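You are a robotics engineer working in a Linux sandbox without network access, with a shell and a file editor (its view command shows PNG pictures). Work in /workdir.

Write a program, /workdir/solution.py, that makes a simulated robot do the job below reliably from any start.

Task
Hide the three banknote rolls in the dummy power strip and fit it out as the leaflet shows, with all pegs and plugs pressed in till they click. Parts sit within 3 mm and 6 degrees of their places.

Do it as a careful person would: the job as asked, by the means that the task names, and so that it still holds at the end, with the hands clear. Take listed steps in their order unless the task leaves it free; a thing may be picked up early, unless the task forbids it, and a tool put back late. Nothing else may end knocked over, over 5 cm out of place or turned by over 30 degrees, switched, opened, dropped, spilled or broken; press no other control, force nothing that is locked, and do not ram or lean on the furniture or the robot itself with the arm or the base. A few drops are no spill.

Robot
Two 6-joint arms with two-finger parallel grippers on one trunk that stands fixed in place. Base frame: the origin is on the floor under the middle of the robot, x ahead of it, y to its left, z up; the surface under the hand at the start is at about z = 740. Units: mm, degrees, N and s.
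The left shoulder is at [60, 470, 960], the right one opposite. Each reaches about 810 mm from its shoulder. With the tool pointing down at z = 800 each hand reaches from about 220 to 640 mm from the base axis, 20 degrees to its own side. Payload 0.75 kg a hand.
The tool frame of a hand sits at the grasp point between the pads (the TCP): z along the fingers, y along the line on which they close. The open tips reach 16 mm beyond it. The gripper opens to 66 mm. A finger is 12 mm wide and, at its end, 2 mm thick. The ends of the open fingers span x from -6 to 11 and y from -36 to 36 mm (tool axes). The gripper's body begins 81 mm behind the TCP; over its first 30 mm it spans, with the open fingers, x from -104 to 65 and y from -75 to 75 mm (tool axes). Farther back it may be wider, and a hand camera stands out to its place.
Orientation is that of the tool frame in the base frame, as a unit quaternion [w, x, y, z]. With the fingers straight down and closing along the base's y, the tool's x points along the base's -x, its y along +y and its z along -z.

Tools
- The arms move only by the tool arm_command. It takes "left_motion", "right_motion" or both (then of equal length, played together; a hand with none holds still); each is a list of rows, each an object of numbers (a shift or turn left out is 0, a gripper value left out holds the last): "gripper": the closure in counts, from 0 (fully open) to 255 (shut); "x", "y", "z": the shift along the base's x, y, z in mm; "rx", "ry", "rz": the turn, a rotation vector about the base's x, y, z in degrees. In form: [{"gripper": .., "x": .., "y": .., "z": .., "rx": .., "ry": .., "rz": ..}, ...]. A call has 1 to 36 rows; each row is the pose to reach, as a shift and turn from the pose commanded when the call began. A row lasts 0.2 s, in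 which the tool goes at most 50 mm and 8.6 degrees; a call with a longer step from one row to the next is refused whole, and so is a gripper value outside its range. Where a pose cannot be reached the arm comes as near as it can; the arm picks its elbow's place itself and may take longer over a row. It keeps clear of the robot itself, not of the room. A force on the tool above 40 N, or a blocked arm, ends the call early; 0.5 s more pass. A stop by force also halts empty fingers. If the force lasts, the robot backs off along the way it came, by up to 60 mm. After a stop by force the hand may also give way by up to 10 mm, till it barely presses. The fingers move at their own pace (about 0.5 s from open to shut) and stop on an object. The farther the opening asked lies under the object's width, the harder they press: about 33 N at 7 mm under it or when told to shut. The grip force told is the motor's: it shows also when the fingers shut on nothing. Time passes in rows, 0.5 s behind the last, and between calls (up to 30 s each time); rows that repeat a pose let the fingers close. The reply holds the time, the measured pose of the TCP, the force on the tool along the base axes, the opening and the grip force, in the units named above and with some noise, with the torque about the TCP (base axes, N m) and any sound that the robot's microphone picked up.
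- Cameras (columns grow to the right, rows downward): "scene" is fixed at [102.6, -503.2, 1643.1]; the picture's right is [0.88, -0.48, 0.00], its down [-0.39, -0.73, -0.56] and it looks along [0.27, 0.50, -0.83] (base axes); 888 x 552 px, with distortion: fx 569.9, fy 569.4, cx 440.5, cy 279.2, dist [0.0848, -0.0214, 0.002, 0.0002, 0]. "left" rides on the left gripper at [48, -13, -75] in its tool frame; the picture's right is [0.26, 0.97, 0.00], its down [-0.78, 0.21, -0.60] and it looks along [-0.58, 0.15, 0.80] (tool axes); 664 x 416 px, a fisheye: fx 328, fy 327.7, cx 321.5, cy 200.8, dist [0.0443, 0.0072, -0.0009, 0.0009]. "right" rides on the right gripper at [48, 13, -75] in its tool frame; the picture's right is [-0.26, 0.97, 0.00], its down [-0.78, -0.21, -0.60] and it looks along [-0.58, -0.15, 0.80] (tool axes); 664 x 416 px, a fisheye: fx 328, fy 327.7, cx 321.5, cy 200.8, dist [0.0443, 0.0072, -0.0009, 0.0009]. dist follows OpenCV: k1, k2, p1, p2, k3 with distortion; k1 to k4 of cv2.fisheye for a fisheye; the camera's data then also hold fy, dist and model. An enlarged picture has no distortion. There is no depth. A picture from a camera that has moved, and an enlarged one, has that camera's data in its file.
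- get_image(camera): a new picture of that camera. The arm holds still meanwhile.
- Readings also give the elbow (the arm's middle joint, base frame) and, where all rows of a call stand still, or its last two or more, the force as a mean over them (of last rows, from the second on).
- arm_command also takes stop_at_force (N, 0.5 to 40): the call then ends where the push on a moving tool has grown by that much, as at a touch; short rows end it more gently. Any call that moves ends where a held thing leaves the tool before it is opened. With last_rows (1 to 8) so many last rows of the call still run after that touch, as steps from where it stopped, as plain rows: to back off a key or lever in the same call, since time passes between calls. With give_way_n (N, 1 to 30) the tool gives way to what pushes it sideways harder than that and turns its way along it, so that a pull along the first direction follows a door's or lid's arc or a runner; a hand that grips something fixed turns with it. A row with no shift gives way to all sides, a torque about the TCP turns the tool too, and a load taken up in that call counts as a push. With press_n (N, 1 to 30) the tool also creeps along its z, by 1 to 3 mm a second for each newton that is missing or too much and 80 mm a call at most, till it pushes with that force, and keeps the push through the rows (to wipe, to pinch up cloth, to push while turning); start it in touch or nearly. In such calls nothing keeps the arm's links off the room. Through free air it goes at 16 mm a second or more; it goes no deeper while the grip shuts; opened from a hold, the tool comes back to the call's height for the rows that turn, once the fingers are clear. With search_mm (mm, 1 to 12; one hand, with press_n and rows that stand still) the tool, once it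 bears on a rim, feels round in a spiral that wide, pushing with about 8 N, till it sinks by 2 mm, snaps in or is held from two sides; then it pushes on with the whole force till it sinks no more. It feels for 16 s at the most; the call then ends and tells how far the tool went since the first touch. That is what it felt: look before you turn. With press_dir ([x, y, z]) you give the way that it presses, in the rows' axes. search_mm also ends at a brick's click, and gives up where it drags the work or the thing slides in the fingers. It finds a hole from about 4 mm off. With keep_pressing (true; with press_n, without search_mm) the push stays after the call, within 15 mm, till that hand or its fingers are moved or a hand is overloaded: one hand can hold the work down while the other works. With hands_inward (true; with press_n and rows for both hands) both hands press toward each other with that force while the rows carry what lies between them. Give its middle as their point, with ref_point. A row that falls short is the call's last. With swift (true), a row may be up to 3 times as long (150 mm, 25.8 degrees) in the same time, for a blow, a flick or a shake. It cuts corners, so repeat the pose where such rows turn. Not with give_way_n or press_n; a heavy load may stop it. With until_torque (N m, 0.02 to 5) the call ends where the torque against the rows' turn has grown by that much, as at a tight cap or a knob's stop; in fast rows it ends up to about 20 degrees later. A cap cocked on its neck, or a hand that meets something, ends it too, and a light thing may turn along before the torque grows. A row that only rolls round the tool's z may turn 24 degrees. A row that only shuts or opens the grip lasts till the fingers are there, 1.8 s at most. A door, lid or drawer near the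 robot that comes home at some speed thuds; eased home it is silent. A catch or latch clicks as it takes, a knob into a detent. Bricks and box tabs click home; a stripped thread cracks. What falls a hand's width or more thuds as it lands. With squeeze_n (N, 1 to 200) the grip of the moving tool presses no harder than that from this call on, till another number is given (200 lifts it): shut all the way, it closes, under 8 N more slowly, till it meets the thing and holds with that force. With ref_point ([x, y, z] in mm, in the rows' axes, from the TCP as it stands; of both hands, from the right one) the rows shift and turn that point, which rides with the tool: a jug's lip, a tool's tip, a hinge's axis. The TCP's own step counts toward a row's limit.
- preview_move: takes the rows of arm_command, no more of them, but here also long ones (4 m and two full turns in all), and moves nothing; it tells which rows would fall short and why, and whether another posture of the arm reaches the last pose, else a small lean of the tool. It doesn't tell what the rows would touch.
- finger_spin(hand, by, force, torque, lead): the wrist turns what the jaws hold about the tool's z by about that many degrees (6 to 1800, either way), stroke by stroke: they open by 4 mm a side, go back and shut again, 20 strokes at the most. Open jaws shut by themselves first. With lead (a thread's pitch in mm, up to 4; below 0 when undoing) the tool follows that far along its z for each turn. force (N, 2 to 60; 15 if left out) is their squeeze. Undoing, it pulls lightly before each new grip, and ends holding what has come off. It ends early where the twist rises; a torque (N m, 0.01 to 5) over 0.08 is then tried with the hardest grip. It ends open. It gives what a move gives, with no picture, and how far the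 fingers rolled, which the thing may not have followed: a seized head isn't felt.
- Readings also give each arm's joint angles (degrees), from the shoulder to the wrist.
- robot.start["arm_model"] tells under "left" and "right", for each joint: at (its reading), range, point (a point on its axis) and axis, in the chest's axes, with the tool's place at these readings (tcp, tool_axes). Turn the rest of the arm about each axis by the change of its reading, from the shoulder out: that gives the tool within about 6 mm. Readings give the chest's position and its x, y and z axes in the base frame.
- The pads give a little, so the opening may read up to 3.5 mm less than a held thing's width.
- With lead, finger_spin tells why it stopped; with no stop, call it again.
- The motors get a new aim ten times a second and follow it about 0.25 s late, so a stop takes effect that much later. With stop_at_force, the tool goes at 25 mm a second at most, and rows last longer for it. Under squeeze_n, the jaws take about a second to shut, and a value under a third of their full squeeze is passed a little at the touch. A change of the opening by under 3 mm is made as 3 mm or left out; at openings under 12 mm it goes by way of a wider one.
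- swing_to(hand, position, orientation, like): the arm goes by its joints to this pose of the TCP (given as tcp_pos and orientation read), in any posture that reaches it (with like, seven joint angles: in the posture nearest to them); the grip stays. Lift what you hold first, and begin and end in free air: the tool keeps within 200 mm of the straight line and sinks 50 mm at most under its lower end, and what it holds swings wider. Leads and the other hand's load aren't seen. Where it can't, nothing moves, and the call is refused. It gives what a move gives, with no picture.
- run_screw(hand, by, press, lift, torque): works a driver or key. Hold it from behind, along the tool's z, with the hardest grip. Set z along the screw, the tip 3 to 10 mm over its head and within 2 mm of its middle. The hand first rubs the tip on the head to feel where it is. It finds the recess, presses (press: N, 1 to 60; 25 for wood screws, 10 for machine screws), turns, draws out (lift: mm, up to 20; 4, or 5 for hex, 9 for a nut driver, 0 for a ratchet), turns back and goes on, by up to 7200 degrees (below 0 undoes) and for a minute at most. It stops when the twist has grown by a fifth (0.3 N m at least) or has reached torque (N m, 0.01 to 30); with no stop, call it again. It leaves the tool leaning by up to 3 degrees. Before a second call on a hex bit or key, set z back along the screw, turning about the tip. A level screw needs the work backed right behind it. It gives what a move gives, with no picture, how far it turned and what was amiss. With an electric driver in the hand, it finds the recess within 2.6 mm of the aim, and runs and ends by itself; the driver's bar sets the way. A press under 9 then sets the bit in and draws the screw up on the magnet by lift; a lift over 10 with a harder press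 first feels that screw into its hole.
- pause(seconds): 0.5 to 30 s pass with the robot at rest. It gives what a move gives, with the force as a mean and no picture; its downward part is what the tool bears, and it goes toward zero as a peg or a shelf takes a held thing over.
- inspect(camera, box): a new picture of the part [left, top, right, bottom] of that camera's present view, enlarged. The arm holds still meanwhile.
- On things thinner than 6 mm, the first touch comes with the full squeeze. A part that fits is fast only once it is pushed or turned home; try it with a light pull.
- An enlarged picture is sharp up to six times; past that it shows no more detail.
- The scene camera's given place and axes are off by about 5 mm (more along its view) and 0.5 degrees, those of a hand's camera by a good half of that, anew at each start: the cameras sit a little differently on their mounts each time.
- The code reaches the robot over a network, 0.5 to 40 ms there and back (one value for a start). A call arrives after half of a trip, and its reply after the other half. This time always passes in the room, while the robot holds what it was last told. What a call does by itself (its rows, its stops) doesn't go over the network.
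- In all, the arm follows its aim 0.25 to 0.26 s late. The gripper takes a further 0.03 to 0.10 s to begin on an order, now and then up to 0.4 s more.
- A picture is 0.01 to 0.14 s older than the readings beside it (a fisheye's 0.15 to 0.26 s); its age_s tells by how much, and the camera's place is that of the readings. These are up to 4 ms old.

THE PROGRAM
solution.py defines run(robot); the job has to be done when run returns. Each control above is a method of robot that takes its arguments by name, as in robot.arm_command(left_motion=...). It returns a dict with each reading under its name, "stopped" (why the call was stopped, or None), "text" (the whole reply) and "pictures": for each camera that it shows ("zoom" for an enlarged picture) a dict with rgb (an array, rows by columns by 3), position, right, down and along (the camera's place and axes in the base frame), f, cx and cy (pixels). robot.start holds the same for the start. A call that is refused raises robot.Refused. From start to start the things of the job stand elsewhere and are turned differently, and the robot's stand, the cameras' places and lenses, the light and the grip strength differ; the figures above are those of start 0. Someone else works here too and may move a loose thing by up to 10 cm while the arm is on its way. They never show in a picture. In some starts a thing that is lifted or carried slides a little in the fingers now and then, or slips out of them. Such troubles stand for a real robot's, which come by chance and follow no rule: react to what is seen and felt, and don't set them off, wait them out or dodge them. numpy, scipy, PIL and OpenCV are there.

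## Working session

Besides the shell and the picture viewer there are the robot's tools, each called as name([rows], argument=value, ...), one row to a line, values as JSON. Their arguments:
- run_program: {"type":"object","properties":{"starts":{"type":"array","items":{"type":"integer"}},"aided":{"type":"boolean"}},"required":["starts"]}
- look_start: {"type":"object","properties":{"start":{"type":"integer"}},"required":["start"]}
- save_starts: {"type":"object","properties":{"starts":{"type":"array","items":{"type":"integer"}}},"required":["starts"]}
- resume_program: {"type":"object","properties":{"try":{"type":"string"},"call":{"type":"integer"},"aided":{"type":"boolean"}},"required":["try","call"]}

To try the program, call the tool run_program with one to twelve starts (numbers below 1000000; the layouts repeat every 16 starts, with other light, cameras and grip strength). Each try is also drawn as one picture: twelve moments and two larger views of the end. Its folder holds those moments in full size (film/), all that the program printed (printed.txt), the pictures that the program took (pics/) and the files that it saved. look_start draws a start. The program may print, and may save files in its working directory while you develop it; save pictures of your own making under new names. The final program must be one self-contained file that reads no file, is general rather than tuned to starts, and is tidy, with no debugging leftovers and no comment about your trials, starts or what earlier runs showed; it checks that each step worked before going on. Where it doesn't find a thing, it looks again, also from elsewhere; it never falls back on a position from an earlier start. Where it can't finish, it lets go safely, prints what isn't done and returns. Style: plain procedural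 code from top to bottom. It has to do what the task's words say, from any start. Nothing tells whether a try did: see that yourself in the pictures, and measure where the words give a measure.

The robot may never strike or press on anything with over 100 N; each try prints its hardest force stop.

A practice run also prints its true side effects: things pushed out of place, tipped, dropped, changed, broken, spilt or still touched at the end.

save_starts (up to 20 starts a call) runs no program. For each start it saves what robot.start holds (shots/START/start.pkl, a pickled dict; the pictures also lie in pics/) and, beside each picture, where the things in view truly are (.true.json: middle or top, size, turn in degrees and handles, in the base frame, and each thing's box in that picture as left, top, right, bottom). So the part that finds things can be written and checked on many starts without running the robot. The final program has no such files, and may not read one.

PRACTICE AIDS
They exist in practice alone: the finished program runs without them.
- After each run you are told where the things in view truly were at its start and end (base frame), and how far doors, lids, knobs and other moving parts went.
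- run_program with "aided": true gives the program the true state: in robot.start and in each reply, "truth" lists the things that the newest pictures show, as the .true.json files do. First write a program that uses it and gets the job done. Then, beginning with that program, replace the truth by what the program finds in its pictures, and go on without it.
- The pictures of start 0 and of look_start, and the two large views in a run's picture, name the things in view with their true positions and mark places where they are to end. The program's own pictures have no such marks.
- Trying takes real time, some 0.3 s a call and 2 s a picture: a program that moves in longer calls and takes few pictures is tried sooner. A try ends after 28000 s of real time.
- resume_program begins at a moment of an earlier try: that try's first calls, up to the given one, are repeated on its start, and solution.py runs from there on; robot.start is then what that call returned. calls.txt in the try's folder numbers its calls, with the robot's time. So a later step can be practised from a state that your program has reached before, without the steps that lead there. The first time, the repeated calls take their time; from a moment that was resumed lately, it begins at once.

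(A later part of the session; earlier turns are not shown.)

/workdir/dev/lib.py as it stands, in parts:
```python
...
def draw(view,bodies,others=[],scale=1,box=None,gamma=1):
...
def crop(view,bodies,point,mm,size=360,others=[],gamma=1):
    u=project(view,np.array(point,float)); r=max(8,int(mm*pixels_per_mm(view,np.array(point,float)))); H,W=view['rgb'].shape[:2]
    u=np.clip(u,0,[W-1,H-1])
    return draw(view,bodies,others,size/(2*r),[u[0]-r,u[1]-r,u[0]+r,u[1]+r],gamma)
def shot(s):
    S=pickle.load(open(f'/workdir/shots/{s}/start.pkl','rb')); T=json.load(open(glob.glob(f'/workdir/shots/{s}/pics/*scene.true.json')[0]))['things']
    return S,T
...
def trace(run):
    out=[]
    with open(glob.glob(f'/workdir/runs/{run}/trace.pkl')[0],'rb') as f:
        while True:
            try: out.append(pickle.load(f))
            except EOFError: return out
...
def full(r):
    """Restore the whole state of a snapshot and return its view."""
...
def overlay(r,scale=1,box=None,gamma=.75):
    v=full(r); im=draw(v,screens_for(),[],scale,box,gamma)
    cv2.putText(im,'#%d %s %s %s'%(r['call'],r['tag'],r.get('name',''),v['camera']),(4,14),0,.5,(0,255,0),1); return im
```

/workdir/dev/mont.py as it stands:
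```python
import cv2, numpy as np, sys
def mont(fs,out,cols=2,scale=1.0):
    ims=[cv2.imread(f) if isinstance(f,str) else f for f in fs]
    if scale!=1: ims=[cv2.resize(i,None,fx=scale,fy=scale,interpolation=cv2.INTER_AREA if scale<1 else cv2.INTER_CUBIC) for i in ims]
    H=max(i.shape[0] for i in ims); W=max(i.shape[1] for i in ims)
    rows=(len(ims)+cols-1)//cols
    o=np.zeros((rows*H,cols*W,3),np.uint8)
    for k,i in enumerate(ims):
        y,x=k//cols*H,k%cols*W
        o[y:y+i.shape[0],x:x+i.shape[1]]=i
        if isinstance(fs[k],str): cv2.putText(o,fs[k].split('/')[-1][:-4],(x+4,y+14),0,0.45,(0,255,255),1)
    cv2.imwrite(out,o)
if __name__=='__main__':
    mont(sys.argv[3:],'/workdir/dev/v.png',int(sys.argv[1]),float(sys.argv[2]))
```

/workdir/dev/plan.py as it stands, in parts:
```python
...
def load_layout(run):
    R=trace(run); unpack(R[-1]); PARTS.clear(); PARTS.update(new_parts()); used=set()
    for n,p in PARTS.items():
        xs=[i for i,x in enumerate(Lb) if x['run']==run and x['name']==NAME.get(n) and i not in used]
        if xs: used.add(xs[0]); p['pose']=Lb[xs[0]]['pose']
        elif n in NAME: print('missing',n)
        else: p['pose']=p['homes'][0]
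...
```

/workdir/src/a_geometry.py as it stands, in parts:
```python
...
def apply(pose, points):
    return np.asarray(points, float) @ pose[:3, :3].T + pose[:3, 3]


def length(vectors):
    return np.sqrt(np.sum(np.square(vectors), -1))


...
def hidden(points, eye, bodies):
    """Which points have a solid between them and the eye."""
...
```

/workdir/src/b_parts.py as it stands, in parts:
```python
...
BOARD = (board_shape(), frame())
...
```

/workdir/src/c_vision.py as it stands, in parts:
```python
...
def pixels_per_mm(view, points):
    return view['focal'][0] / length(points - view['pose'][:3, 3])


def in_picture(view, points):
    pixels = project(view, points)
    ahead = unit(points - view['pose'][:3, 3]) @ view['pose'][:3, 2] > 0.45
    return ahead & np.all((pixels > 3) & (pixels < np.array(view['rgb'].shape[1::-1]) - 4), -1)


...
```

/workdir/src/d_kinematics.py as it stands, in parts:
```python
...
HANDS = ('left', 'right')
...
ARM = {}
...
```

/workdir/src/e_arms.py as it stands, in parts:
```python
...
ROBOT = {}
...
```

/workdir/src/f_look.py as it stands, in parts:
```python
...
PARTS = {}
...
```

View /workdir/dev/v.png

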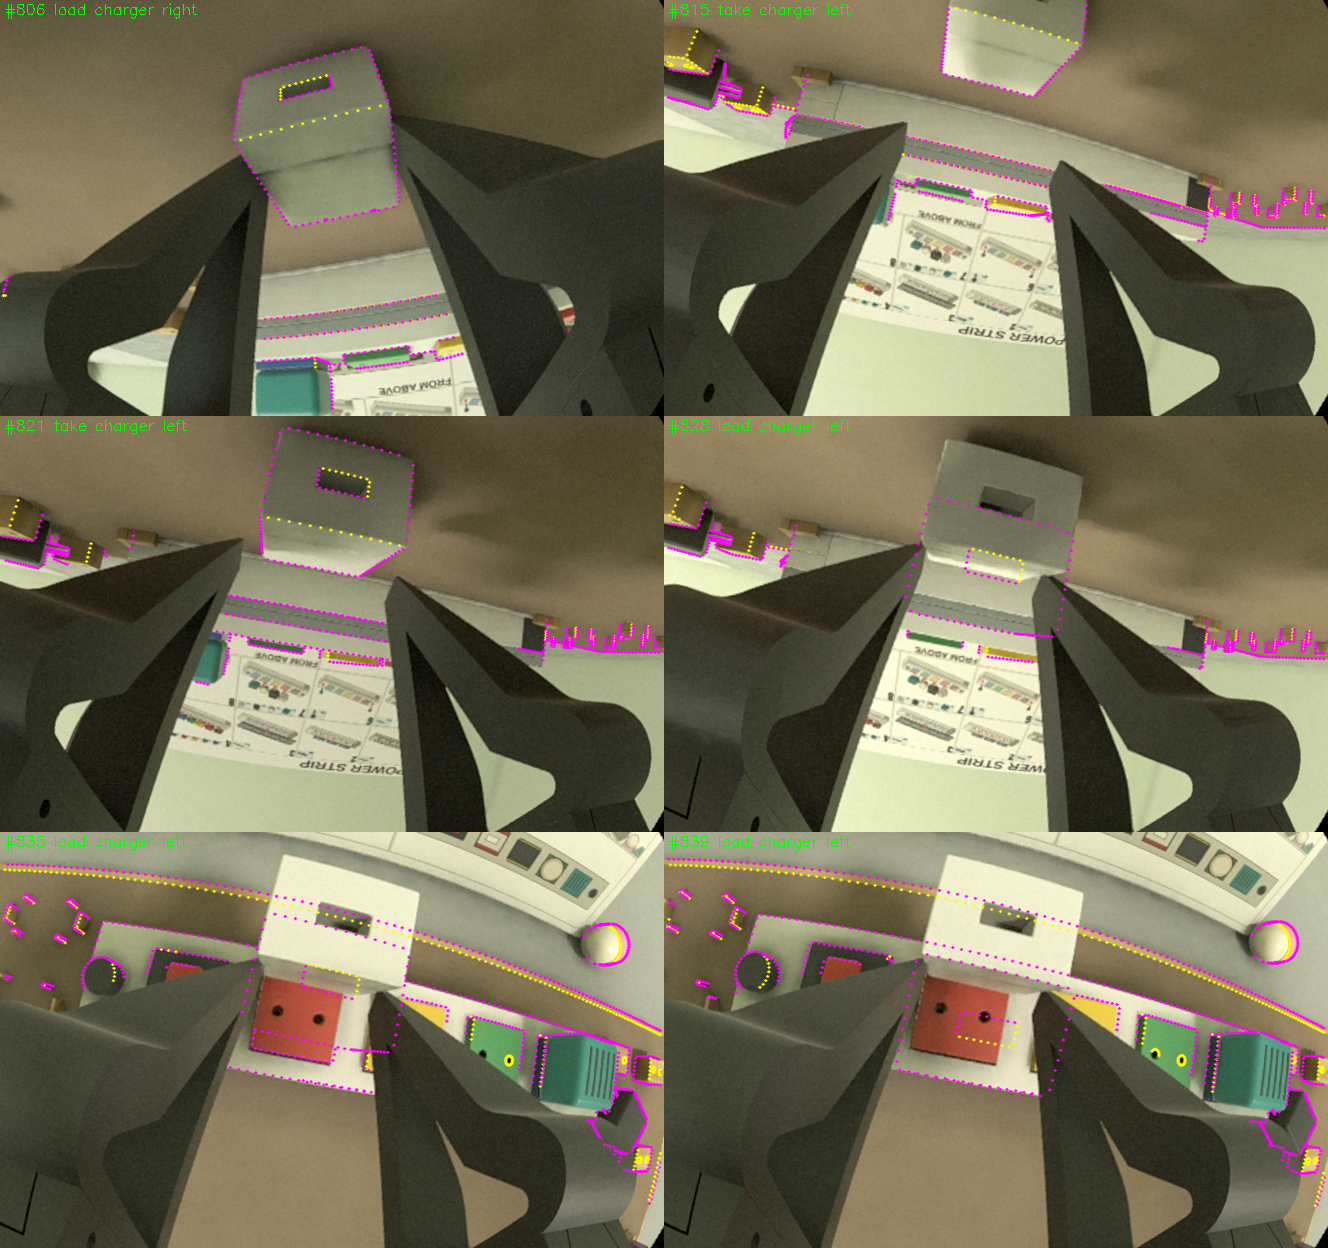

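```bash
cd /workdir/dev; export OMP_NUM_THREADS=1 OPENBLAS_NUM_THREADS=1; cat > t.py <<'E'
from lib import *
R=[r for r in trace('016_start1') if r['view'] is not None]
ims=[overlay(r) for r in R if r.get('name')=='night light'][:2]
c=[]
for r in R:
    v=full(r); p=np.array([-170,-365,30.])
    if in_picture(v,p) and not hidden(p[None],v['pose'][:3,3],v['screens'])[0]:
        c.append((pixels_per_mm(v,p),r['call'],r))
c.sort(key=lambda x:-x[0]); print([(round(a,2),b) for a,b,_ in c[:12]])
cs=[]
for _,_,r in c[:8:2]:
    v=full(r); cs.append(crop(v,[(PARTS['stick']['shape'],PARTS['stick']['homes'][0]),BOARD],(-170,-365,30),45,330,gamma=.75))
ims.append(np.zeros_like(ims[0])); ims.append(np.zeros_like(ims[0]))
for k,cimg in enumerate(cs):
    h,w=cimg.shape[:2]; ims[2+k//2][:h,(k%2)*332:(k%2)*332+w]=cimg
mont(ims,'v.png',2,1)
E
python t.py; sed -n '/=== #659/,/=== #706/p' ../runs/016_start1/log.txt | grep -n "held\|heard\|stopped" | cut -c1-300
```

```text
[(np.float64(1.84), 723), (np.float64(1.79), 715), (np.float64(1.71), 710), (np.float64(1.06), 917), (np.float64(0.97), 601), (np.float64(0.97), 594), (np.float64(0.96), 610)]
21:      #675 arm_command stopped in row 8 (right hand): the held thing left the tool; the commanded pose is now the measured one ['stops so far: 1, the hardest at 40 N', 'stopped in row 8 (right hand): the held thing left the tool; the commanded pose is now the measured one']
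```

View /workdir/dev/v.png

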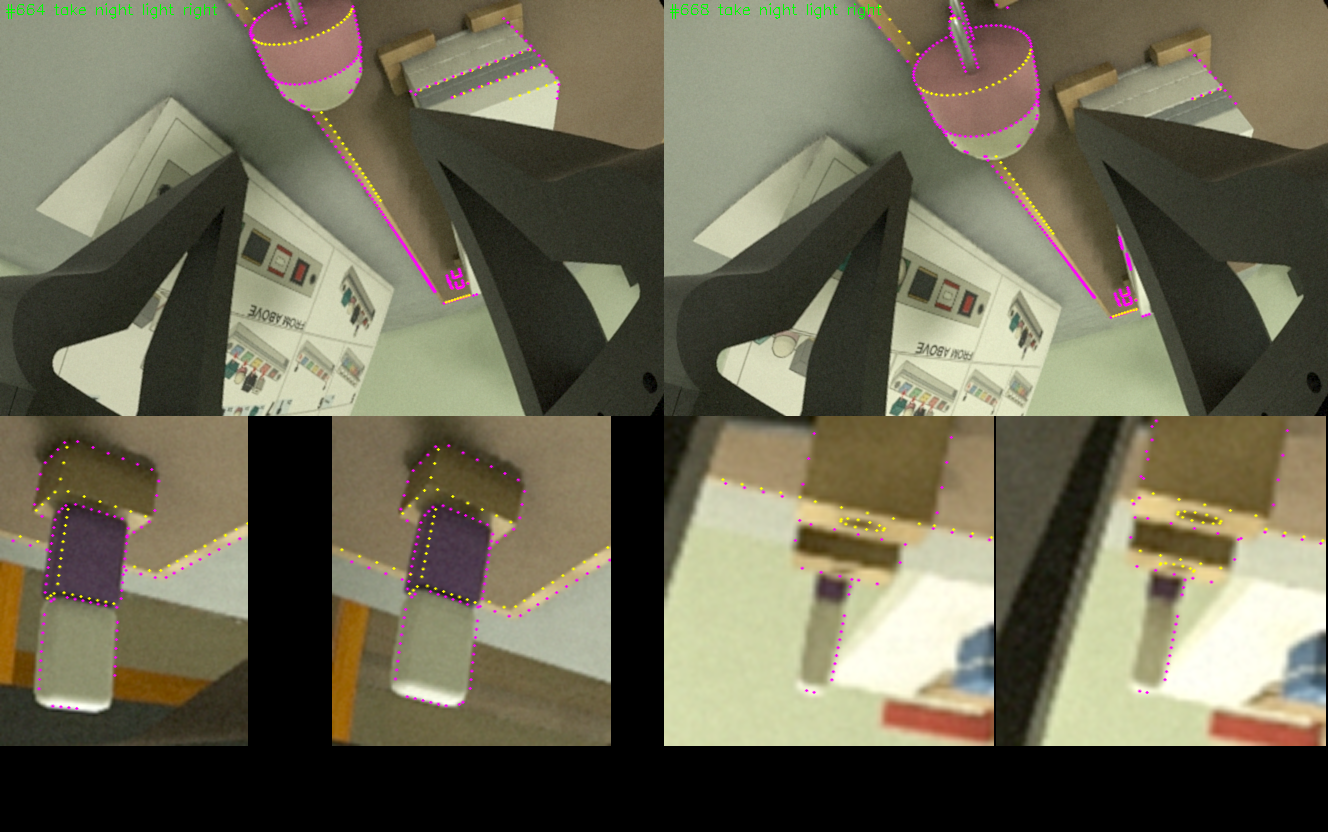

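```bash
cd /workdir/dev; export OMP_NUM_THREADS=1 OPENBLAS_NUM_THREADS=1; cat label.py | head -40; (python plan.py 0,9,1,10,11,13,14 > p1.txt 2>&1 &  python plan.py 15,2,3,4,5,6,7 > p2.txt 2>&1; wait); sleep 5; cat p1.txt p2.txt
```

```text
from lib import *
RUNS=[r.split('/')[-1] for r in sorted(glob.glob('/workdir/runs/01[01]_start*'),key=lambda r:int(r.split('start')[1]))]
def shapes():
    return {'switch insert':insert_shape('black'),**{c+' socket insert':insert_shape(c) for c in ('red','yellow','green','blue')},'locking peg':peg_shape(),
 'phone charger':plug_shape('charger'),'mains adaptor':plug_shape('adaptor'),'night light':plug_shape('light'),'mosquito repeller':plug_shape('repeller'),'roll':roll_shape(),'stick':stick_shape()}
if __name__=='__main__':
  SH=shapes(); out=[]
  for run in RUNS:
    R=trace(run); T=R[0]['truth']; o=np.array([t for t in T if t['name']=='socket deck'][0]['centre'])+[93,0,-8]
    T=T+[dict(name='roll',centre=o+[-20,245,11],tilt=90,yaw=90),dict(name='stick',centre=o+[-170,-365,13+17.5],tilt=0,yaw=0)]
    for t in T:
        if t['name'] not in SH: continue
        c=t['centre']-o; idx=[i for i,r in enumerate(R) if r['tag']==t['name'] and length(r['centre'][:2]-c[:2])<1]
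        if not idx: continue
        V=[unpack(R[i]) for i in idx]; sh=SH[t['name']]; z=sh['corners'][...,2]; mid=np.array([0,0,(z.min()+z.max())/2])
        cand=[]
        rolls=(0,) if t['name'] in('locking peg','roll') else np.arange(0,180,15) if 'light' in t['name'] and t['tilt'] else (0,90)
        for roll in rolls:
          for yaw in np.arange(0,360,10 if t['tilt'] else 360)+t['yaw']:
            P=shift(c)@turn(EZ,yaw)@turn(EY,t['tilt'])@turn(EZ,roll-(yaw-t['yaw'] if t['tilt']<40 else 0))@shift(-mid)
            sc=0
            for v in V:
                e=visible_edges(v,[(sh,P)],[]) if t['tilt']<40 or (yaw-t['yaw'])%90==0 or 'light' in t['name'] or 1 else []
                if len(e): sc+=np.sum((on_edges(v,*edge_pixels(v,e),3)-.35)*e[:,6])
            cand.append((sc,P))
        cand.sort(key=lambda a:-a[0]); res=[]
        for sc,P in cand[:4]:
            st,inf,n,share=fit(V,[(sh,P)],[BOARD],c,spread(1.5,1.5,1,2,2,5)); res.append((share,motion(c,st)@P,st))
        share,P,st=max(res,key=lambda a:a[0])
        out.append(dict(run=run,name=t['name'],idx=idx,pose=P,share=share,truth=t,st=st))
    print(run,' '.join('%s:%.2f'%(x['name'][:4],x['share']) for x in out if x['run']==run),flush=True)
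  pickle.dump(out,open('labels.pkl','wb'))
0 [470.   0.] 3s roll1 1.7 L0/8>0/2+3 | roll2 2.9 L20^/8>20^/2+8 | roll3 3.6 L10^/8>10^/8 R0/8>0/2+3 | switch 0.3 L0/8>0/8 | red 0.5 L10^/8>10^/8 | yellow 0.7 L9^/8>20^/8 | green 1.4 L30^/4>30^/8 | blue 2.4 L10^/8>10^/8 R10_/8>10_/8 | leftpe 3.0 R1/8>0/8 L40_/8>50^/8 | rightp 3.1 R1/8>0/8 R50_/8>40^/8 | nightl 0.4 R12_/8>10_/8 | repell 1.5 R39_/8>50^/8 | charge 2.0 R30_/4>60^/8 | adapto 3.9 R10^/8>10^/8 L40_/8>50^/2 | stick 1.0 R40^/8>40^/8
1 [520.  50.] 3s roll1 1.7 L0/8>0/2+3 | roll2 2.9 L20^/8>20^/2+8 | roll3 5.5 L10^/8>10^/8 R20^/8>20^/2+8 | switch 0.3 L0/8>0/8 | red 0.5 L10^/8>10^/8 | yellow 0.7 L19^/8>20^/8 | green 1.1 L30^/8>30^/8 | blue 2.8 L0/8>0/8 R30^/8>30^/8 | leftpe  NOPLAN seat[205, 0] take[0, 0] | rightp 3.1 R31_/0>60^/8 | nightl 3.7 R21_/8>7_/8 L53_/8>40^/8 | repell 1.3 R40_/8>50^/8 | charge 3.4 R19_/8>20_/8 L40_/8>50^/8 | adapto 5.1 R10_/2>10_/8 L40_/8>50^/2 | stick 3.9 R40^/8>50_/8 L40_/8>50^/8
9 [570. 100.] 3s roll1 2.3 L0/8>0/2+3 | roll2 3.8 L30^/8>30^/2+11 | roll3 6.1 L30_/8>33_/0+14 | switch 0.4 L9^/8>10^/8 | red 0.7 L21^/8>20^/8 | yellow  NOPLAN seat[9, 0] take[0, 0] | green 2.8 L39^/8>40^/0 | blue  NOPLAN seat[0, 0] take[34, 0] | leftpe 3.3 R0/8>0/8 L40_/8>50^/8 | rightp 3.8 R10^/4>10^/8 R50_/8>40^/8 | nightl 6.3 R39^/0>36^/8 L53_/8>40^/8 | repell 8.0 R50_/8>40^/8 L50_/8>40^/8 R30_/8>60^/2 | charge  NOPLAN seat[70, 0] take[0, 0] | adapto 4.3 R19_/8>20_/8 L40_/8>50^/2 | stick 4.0 R50^/8>40_/8 L40_/8>50^/8
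10 [580.   0.] 3s roll1 4.3 L30^/8>30^/2+11 | roll2 8.1 L30_/0>33_/0+14 | roll3 6.6 L20_/4>25_/8 R30^/8>30^/2+11 | switch 0.6 L20^/8>20^/8 | red 1.7 L39^/8>40^/4 | yellow  NOPLAN seat[0, 0] take[3, 0] | green 3.6 L12_/8>10_/8 R40^/8>40^/8 | blue 3.1 L20_/8>20_/8 R30^/8>30^/8 | leftpe  NOPLAN seat[106, 0] take[0, 0] | rightp 3.5 R10^/4>10^/8 R50_/8>40^/8 | nightl  NOPLAN seat[21, 106] take[0, 0] | repell 1.3 R50_/8>40^/8 | charge  NOPLAN seat[42, 0] take[0, 0] | adapto 4.4 R10^/8>10^/8 R40_/8>50^/2 | stick 4.1 R50^/8>40_/8 L40_/8>50^/8
11 [540.  50.] 3s roll1 1.8 L0/8>0/2+3 | roll2 3.0 L20^/8>20^/2+8 | roll3 5.1 L10^/8>10^/8 R20^/8>20^/2+8 | switch 0.3 L1/8>0/8 | red 0.5 L10^/8>10^/8 | yellow 1.1 L31^/8>30^/8 | green 1.3 L30^/8>30^/8 | blue 2.6 L10_/8>10_/8 R20^/8>20^/8 | leftpe 3.7 R15/4>0/8 L30_/8>60^/8 | rightp 2.7 R30^/2>60_/8 | nightl 3.5 R22_/8>17_/8 L53_/8>40^/8 | repell 2.9 R0/8>0/8 R50_/8>40^/8 | charge 4.0 R21^/2>20^/8 L50_/8>40^/8 | adapto 1.9 R50^/8>50^/8 | stick 3.9 R40^/8>50_/8 L40_/8>50^/8
13 [510.   0.] 3s roll1 2.3 L10_/8>10_/2+5 | roll2 3.9 L30^/8>30^/2+11 | roll3 4.6 L10^/8>18^/8 R10^/8>10^/2+5 | switch 0.4 L9^/8>10^/8 | red 0.6 L20^/8>20^/8 | yellow 1.3 L16_/8>30_/8 | green 2.9 L3/8>0/8 R30^/8>30^/8 | blue 2.5 L11_/8>10_/8 R20^/8>20^/8 | leftpe  NOPLAN seat[179, 0] take[0, 0] | rightp  NOPLAN seat[0, 164] take[0, 0] | nightl 1.4 R48_/8>40^/8 | repell 1.8 R30_/4>60^/8 | charge 3.7 R31_/8>30_/8 L50_/8>40^/8 | adapto 2.7 R40_/8>50^/2 | stick 2.0 R50^/8>50^/8
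14 [580.   0.] 3s roll1 4.0 L30^/8>30^/2+11 | roll2 7.9 L30_/0>33_/0+14 | roll3 6.3 L20^/8>25^/8 R30^/8>30^/2+11 | switch 0.6 L20^/8>20^/8 | red 1.8 L40^/8>40^/4 | yellow  NOPLAN seat[0, 0] take[26, 0] | green 3.6 L4/8>0/8 R40^/8>40^/8 | blue 3.1 L19_/8>20_/8 R30^/8>30^/8 | leftpe 3.3 R2/8>0/8 L40_/8>50^/8 | rightp 1.7 R36_/8>60^/8 | nightl 4.2 R33_/8>37_/8 R43_/8>50^/8 | repell 2.5 R30_/2>60^/8 | charge 4.0 R2/2>0/8 L40_/8>50^/8 | adapto 4.0 R29_/2>60^/0 | stick 4.1 R50^/8>40_/8 L40_/8>50^/8
2 [480. 100.] 3s roll1 1.5 L0/8>0/2+3 | roll2 1.6 L0/8>0/2+3 | roll3 2.6 L10^/8>10^/2+5 | switch 0.3 L10^/8>10^/8 | red 0.4 L2/8>0/8 | yellow 0.3 L1/8>0/8 | green 0.5 L9^/8>10^/8 | blue 0.8 L30^/8>30^/8 | leftpe 1.7 L39_/8>50^/8 | rightp  NOPLAN seat[40, 131] take[0, 0] | nightl 1.8 R43_/8>50^/8 | repell 1.7 R40^/8>50_/8 | charge 3.1 R10^/8>10^/8 L30_/8>60^/8 | adapto 4.7 R19_/4>20_/8 L40_/8>50^/2 | stick 3.9 R40^/8>50_/8 L40_/8>50^/8
3 [570.   0.] 3s roll1 4.0 L30^/8>30^/2+11 | roll2 7.9 L30_/0>33_/0+14 | roll3 6.5 L10_/8>18_/8 R30^/8>30^/2+11 | switch 0.6 L20^/8>20^/8 | red 1.6 L40^/8>40^/4 | yellow  NOPLAN seat[0, 0] take[7, 0] | green 3.8 L2/8>0/8 R40^/8>40^/8 | blue 3.2 L20_/8>20_/8 R30^/8>30^/8 | leftpe 3.2 R2/8>0/8 L40_/8>50^/8 | rightp 1.7 R30_/4>60^/8 | nightl 4.0 R22^/8>16^/8 R53_/8>40^/8 | repell 2.7 R30_/2>60^/8 | charge 3.6 R20_/8>20_/8 L40_/8>50^/8 | adapto 3.0 R40_/8>50^/2 | stick 4.1 R50^/8>40_/8 L40_/8>50^/8
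4 [580.  -0.] 3s roll1 4.4 L30^/8>30^/2+11 | roll2  NOPLAN seat[0, 0] take[77, 0] | roll3 6.6 L20^/8>25^/8 R30^/8>30^/2+11 | switch 0.7 L20^/8>20^/8 | red 1.8 L38^/8>40^/4 | yellow  NOPLAN seat[0, 0] take[6, 0] | green 3.9 L7^/8>10^/8 R40^/8>40^/8 | blue 3.3 L20_/8>20_/8 R30^/8>30^/8 | leftpe  NOPLAN seat[100, 0] take[0, 0] | rightp 1.4 R41_/8>50^/8 | nightl 2.1 R39_/8>60^/8 | repell 3.4 R10^/4>10^/8 R40_/8>50^/8 | charge 4.0 R24^/8>30^/8 L40_/8>50^/8 | adapto 2.8 R41_/8>50^/2 | stick 4.2 R50^/8>40_/8 L40_/8>50^/8
5 [530.  50.] 3s roll1 1.9 L0/8>0/2+3 | roll2 3.1 L20^/8>20^/2+8 | roll3 5.3 L10^/8>10^/8 R20^/8>20^/2+8 | switch 0.4 L10^/8>10^/8 | red 0.5 L20^/8>20^/8 | yellow  NOPLAN seat[11, 0] take[0, 0] | green 2.2 L41_/8>40_/8 | blue 2.7 L10_/8>10_/8 R20^/8>20^/8 | leftpe 3.1 R1/8>0/8 L30_/8>60^/8 | rightp 3.2 R11^/8>10^/8 R40_/8>50^/8 | nightl 2.3 R40_/8>60^/8 | repell 2.2 R30_/4>60^/8 | charge  NOPLAN seat[72, 0] take[0, 0] | adapto 3.8 R31_/8>60^/0 | stick 3.9 R40^/8>50_/8 L40_/8>50^/8
6 [520.  50.] 4s roll1 1.7 L0/8>0/2+3 | roll2 3.0 L20^/8>20^/2+8 | roll3 5.2 L10^/8>10^/8 R20^/8>20^/2+8 | switch 0.3 L1/8>0/8 | red 0.5 L12^/8>10^/8 | yellow 2.5 L18_/8>30_/0 | green 1.3 L30^/8>30^/8 | blue 2.7 L10_/8>10_/8 R20^/8>20^/8 | leftpe 3.2 R12_/8>0/8 L40_/8>50^/8 | rightp 3.3 R10^/8>10^/8 R40_/8>50^/8 | nightl 3.6 R23_/8>27_/8 L53_/8>40^/8 | repell 3.0 R0/8>0/8 R40_/8>50^/8 | charge  NOPLAN seat[77, 0] take[0, 0] | adapto 4.4 R2/4>0/8 L40_/8>50^/2 | stick 4.0 R40^/8>50_/8 L40_/8>50^/8
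7 [540.  50.] 4s roll1 1.8 L0/8>0/2+3 | roll2 3.0 L20^/8>20^/2+8 | roll3 5.4 L10^/8>10^/8 R20^/8>20^/2+8 | switch 0.4 L1/8>0/8 | red 0.5 L12^/8>10^/8 | yellow 0.9 L21^/8>20^/8 | green 1.4 L30^/8>30^/8 | blue 2.8 L0/8>0/8 R30^/8>30^/8 | leftpe 3.4 R1/4>0/8 L40_/8>50^/8 | rightp 5.3 R2/0>10_/8 R40_/8>50^/8 | nightl 3.9 R25^/8>27^/8 R43_/8>50^/8 | repell 2.9 R0/8>0/8 R50_/8>40^/8 | charge 4.0 R50^/8>40_/8 L40_/8>50^/8 | adapto 3.9 R2/8>0/8 L40_/8>50^/2 | stick 3.9 R39^/8>50_/8 L40_/8>50^/8
15 [530.  50.] 3s roll1 1.8 L0/8>0/2+3 | roll2 3.0 L20^/8>20^/2+8 | roll3 5.5 L10^/8>10^/8 R20^/8>20^/2+8 | switch 0.3 L2/8>0/8 | red 0.5 L11^/8>10^/8 | yellow  NOPLAN seat[11, 0] take[0, 0] | green 1.2 L29^/8>30^/8 | blue 2.8 L10_/8>10_/8 R20^/8>20^/8 | leftpe 3.2 R2/8>0/8 L40_/8>50^/8 | rightp  NOPLAN seat[9, 109] take[0, 0] | nightl 1.6 R45_/8>50^/8 | repell 1.6 R39_/8>50^/8 | charge 3.6 R11_/4>10_/8 L40_/8>50^/8 | adapto 3.9 R1/8>0/8 L40_/8>50^/2 | stick 4.0 R40^/8>50_/8 L40_/8>50^/8
```

```bash
cd /workdir/dev; cat > t2.py <<'E'
import cv2,glob,numpy as np
from mont import mont
ims=[]
for s in (0,3,5,9,10,12):
    im=cv2.imread(glob.glob(f'/workdir/shots/{s}/pics/*scene.png')[0]); im=im[20:330,230:750]; im=cv2.resize(im,None,fx=1.3,fy=1.3,interpolation=cv2.INTER_CUBIC); cv2.putText(im,str(s),(5,20),0,.7,(0,255,0),2); ims.append(im)
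mont(ims,'v2.png',2,1)
E
python t2.py
```

```text
(no output)
```

View /workdir/dev/v2.png

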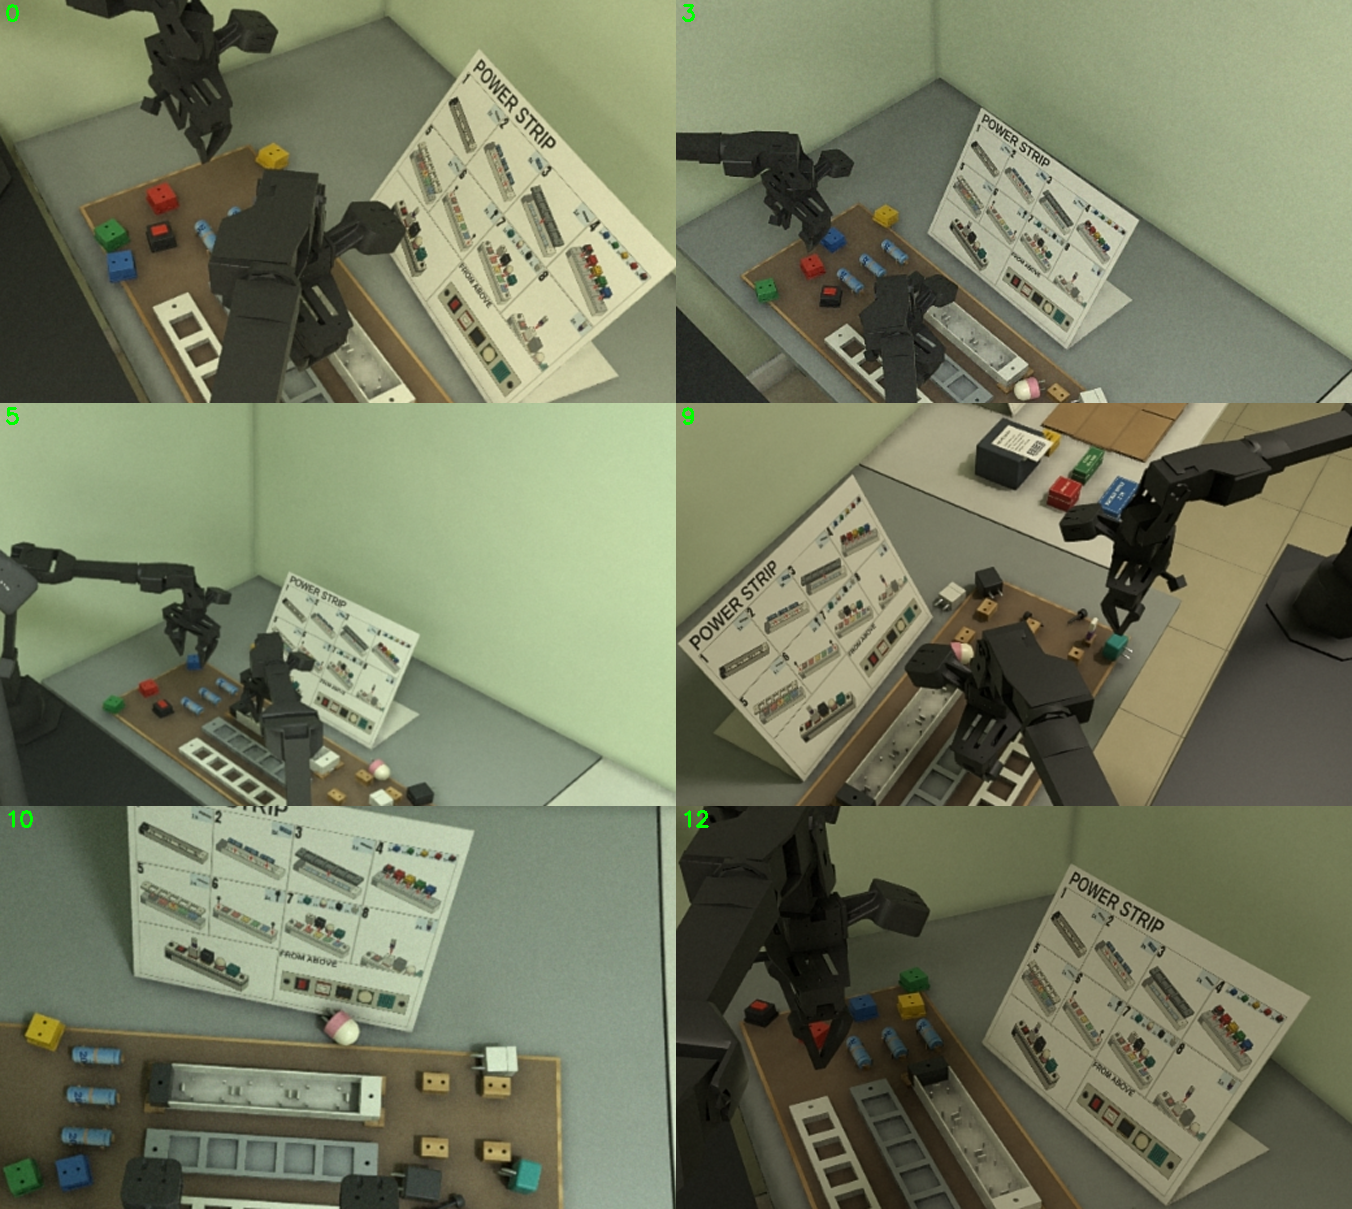

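```bash
cd /workdir/dev; export OMP_NUM_THREADS=1 OPENBLAS_NUM_THREADS=1; cat > t.py <<'E'
from plan import *
S,T=shot(0); print(S['arm_model']['left']['range'])
for run in RUNS:
    load_layout(run)
    if run==RUNS[0]:
        a=ARM['left']; print({k:a[k] for k in ('shoulder','upper','fore','tool','crook')})
        for q in (60,45,40,33,28,24,20,15): print(q, np.sqrt(a['upper']**2+a['fore']**2+2*a['upper']*a['fore']*np.cos(np.radians(q-a['crook']))).round(1),end='; ')
        print()
    o=[]
    for n,p in PARTS.items():
        if p['pose'] is None or not p['sites'] or n[:4] in('roll','stic'): continue
        m=apply(p['pose'],p['middle']); d=min(length((apply(ROBOT['stand'],ARM[h]['shoulder'])-m)[:2]) for h in HANDS)
        if d>520 or m[0]>75 or 'peg' in n: o.append('%s(%.0f,%.0f,%.0f)d%.0f t%.0f'%(n[:7],*m,d,np.degrees(np.arccos(p['pose'][2,2]))))
    print(run[9:],(-ROBOT['stand'][:2,3]).round(-1),ROBOT['leaflet'][:2,3].round(),' '.join(o))
E
python t.py
```

```text
[[-175.0, 175.0], [-104.0, 70.0], [0.0, 0.0], [2.0, 178.0], [-175.0, 175.0], [-105.0, 126.0], [-175.0, 175.0]]
{'shoulder': array([ 60., 470., 960.]), 'upper': np.float64(305.8956357975707), 'fore': np.float64(299.99663331444236), 'tool': np.float64(199.71452125471498), 'crook': np.float64(11.221596910773538)}
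60 551.8; 45 579.8; 40 586.9; 33 595.0; 28 599.4; 24 602.1; 20 604.1; 15 605.6; 
0 [470.   0.] [158. -16.] yellow (99,360,7)d515 t12 left pe(-74,-193,8)d439 t91 right p(-107,-310,8)d346 t91
1 [520.  50.] [140.  15.] left pe(-176,-280,9)d372 t91 right p(-111,-386,9)d375 t91 charger(128,-330,5)d620 t89 night l(62,-195,21)d616 t88
2 [480. 100.] [135.  33.] left pe(-154,-195,9)d454 t89 right p(-204,-301,10)d339 t87
3 [570.   0.] [134.  43.] yellow (95,340,7)d620 t15 left pe(-236,-303,8)d325 t92 right p(60,-389,9)d580 t90 charger(64,-294,13)d605 t90 night l(-9,-196,21)d576 t88
4 [580.  -0.] [154. -45.] yellow (80,322,9)d623 t1 left pe(-67,-267,9)d491 t90 right p(-194,-192,8)d423 t91 charger(109,-339,8)d638 t84 night l(131,-256,13)d681 t96
5 [530.  50.] [140.  46.] yellow (227,319,3)d709 t1 blue so(48,388,10)d524 t1 left pe(-109,-376,9)d393 t91 right p(-129,-297,9)d411 t89 adaptor(75,-370,15)d569 t91 night l(67,-254,20)d603 t97
6 [520.  50.] [127.  57.] yellow (106,306,6)d571 t12 left pe(74,-376,8)d554 t78 right p(-224,-299,9)d326 t90 night l(134,-255,12)d652 t97
7 [540.  50.] [137.  78.] yellow (68,351,9)d550 t1 left pe(-105,-311,9)d422 t91 right p(-239,-287,2)d329 t98 charger(30,-325,39)d539 t0 night l(136,-254,13)d664 t95
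9 [570. 100.] [110. -56.] yellow (184,302,2)d701 t0 left pe(-129,-407,9)d415 t90 right p(-53,-352,7)d507 t90 charger(109,-321,5)d668 t89 adaptor(60,-384,14)d600 t91 night l(14,-197,21)d645 t97
10 [580.   0.] [145.   4.] yellow (70,324,9)d604 t1 left pe(-141,-267,9)d425 t91 right p(-221,-295,8)d341 t90 charger(68,-327,13)d600 t89 night l(104,-105,13)d718 t89
11 [540.  50.] [147. -63.] yellow (155,305,2)d645 t2 left pe(-86,-399,9)d404 t89 right p(-204,-347,10)d317 t90 night l(64,-204,21)d621 t88
13 [510.   0.] [147. -44.] yellow (98,312,7)d569 t15 left pe(-156,-318,9)d339 t91 right p(-257,-327,7)d248 t180 charger(160,-328,5)d635 t89
14 [580.   0.] [139.  61.] yellow (36,348,11)d564 t1 left pe(-126,-204,9)d473 t92 right p(-247,-123,2)d442 t96 charger(-0,-301,13)d543 t89 adaptor(54,-388,16)d575 t89 night l(127,-270,13)d674 t97
15 [530.  50.] [124.  19.] yellow (223,311,2)d698 t1 left pe(11,-386,9)d499 t88 right p(-137,-242,9)d434 t91 charger(71,-330,13)d573 t89 night l(-6,-207,21)d559 t95
```

```bash
cd /workdir/dev; export OMP_NUM_THREADS=1 OPENBLAS_NUM_THREADS=1; cat > t.py <<'E'
from lib import *
R=[r for r in trace('016_start1') if r['view'] is not None and r.get('name')=='charger']
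ims=[]
for i,c in ((6,(305,88)),(8,(345,70)),(9,(342,85)),(12,(342,88)),(13,(342,88))):
    v=full(R[i]); ims.append(draw(v,[],[],4,[c[0]-55,c[1]-40,c[0]+55,c[1]+40],.6))
im=cv2.imread(glob.glob('/workdir/shots/0/pics/*scene.png')[0]); ims.append(cv2.resize(im[250:298,610:676],(440,320),interpolation=cv2.INTER_CUBIC))
mont(ims,'v.png',3,1)
E
python t.py; ls ../runs/002_start10/pics ../runs/003_start15/pics; ls /workdir
```

```text
../runs/002_start10/pics:
000_left.json
000_left.png
000_right.json
000_right.png
000_scene.json
000_scene.png
001_zoom.json
001_zoom.png
002_zoom.json
002_zoom.png
003_zoom.json
003_zoom.png
004_zoom.json
004_zoom.png
005_zoom.json
005_zoom.png
006_zoom.json
006_zoom.png
007_zoom.json
007_zoom.png
008_zoom.json
008_zoom.png

../runs/003_start15/pics:
000_left.json
000_left.png
000_right.json
000_right.png
000_scene.json
000_scene.png
002_scene.json
002_scene.png
003_zoom.json
003_zoom.png
004_zoom.json
004_zoom.png
005_zoom.json
005_zoom.png
006_zoom.json
006_zoom.png
007_zoom.json
007_zoom.png
008_zoom.json
008_zoom.png
009_zoom.json
009_zoom.png
010_zoom.json
010_zoom.png
011_zoom.json
011_zoom.png
012_zoom.json
012_zoom.png
049_left.json
049_left.png
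052_left.json
052_left.png
054_left.json
054_left.png
056_left.json
056_left.png
059_left.json
059_left.png
061_left.json
061_left.png
064_left.json
064_left.png
067_left.json
067_left.png
069_left.json
069_left.png
__pycache__
dev
old
pics
runs
shots
solution.py
src
start0
```

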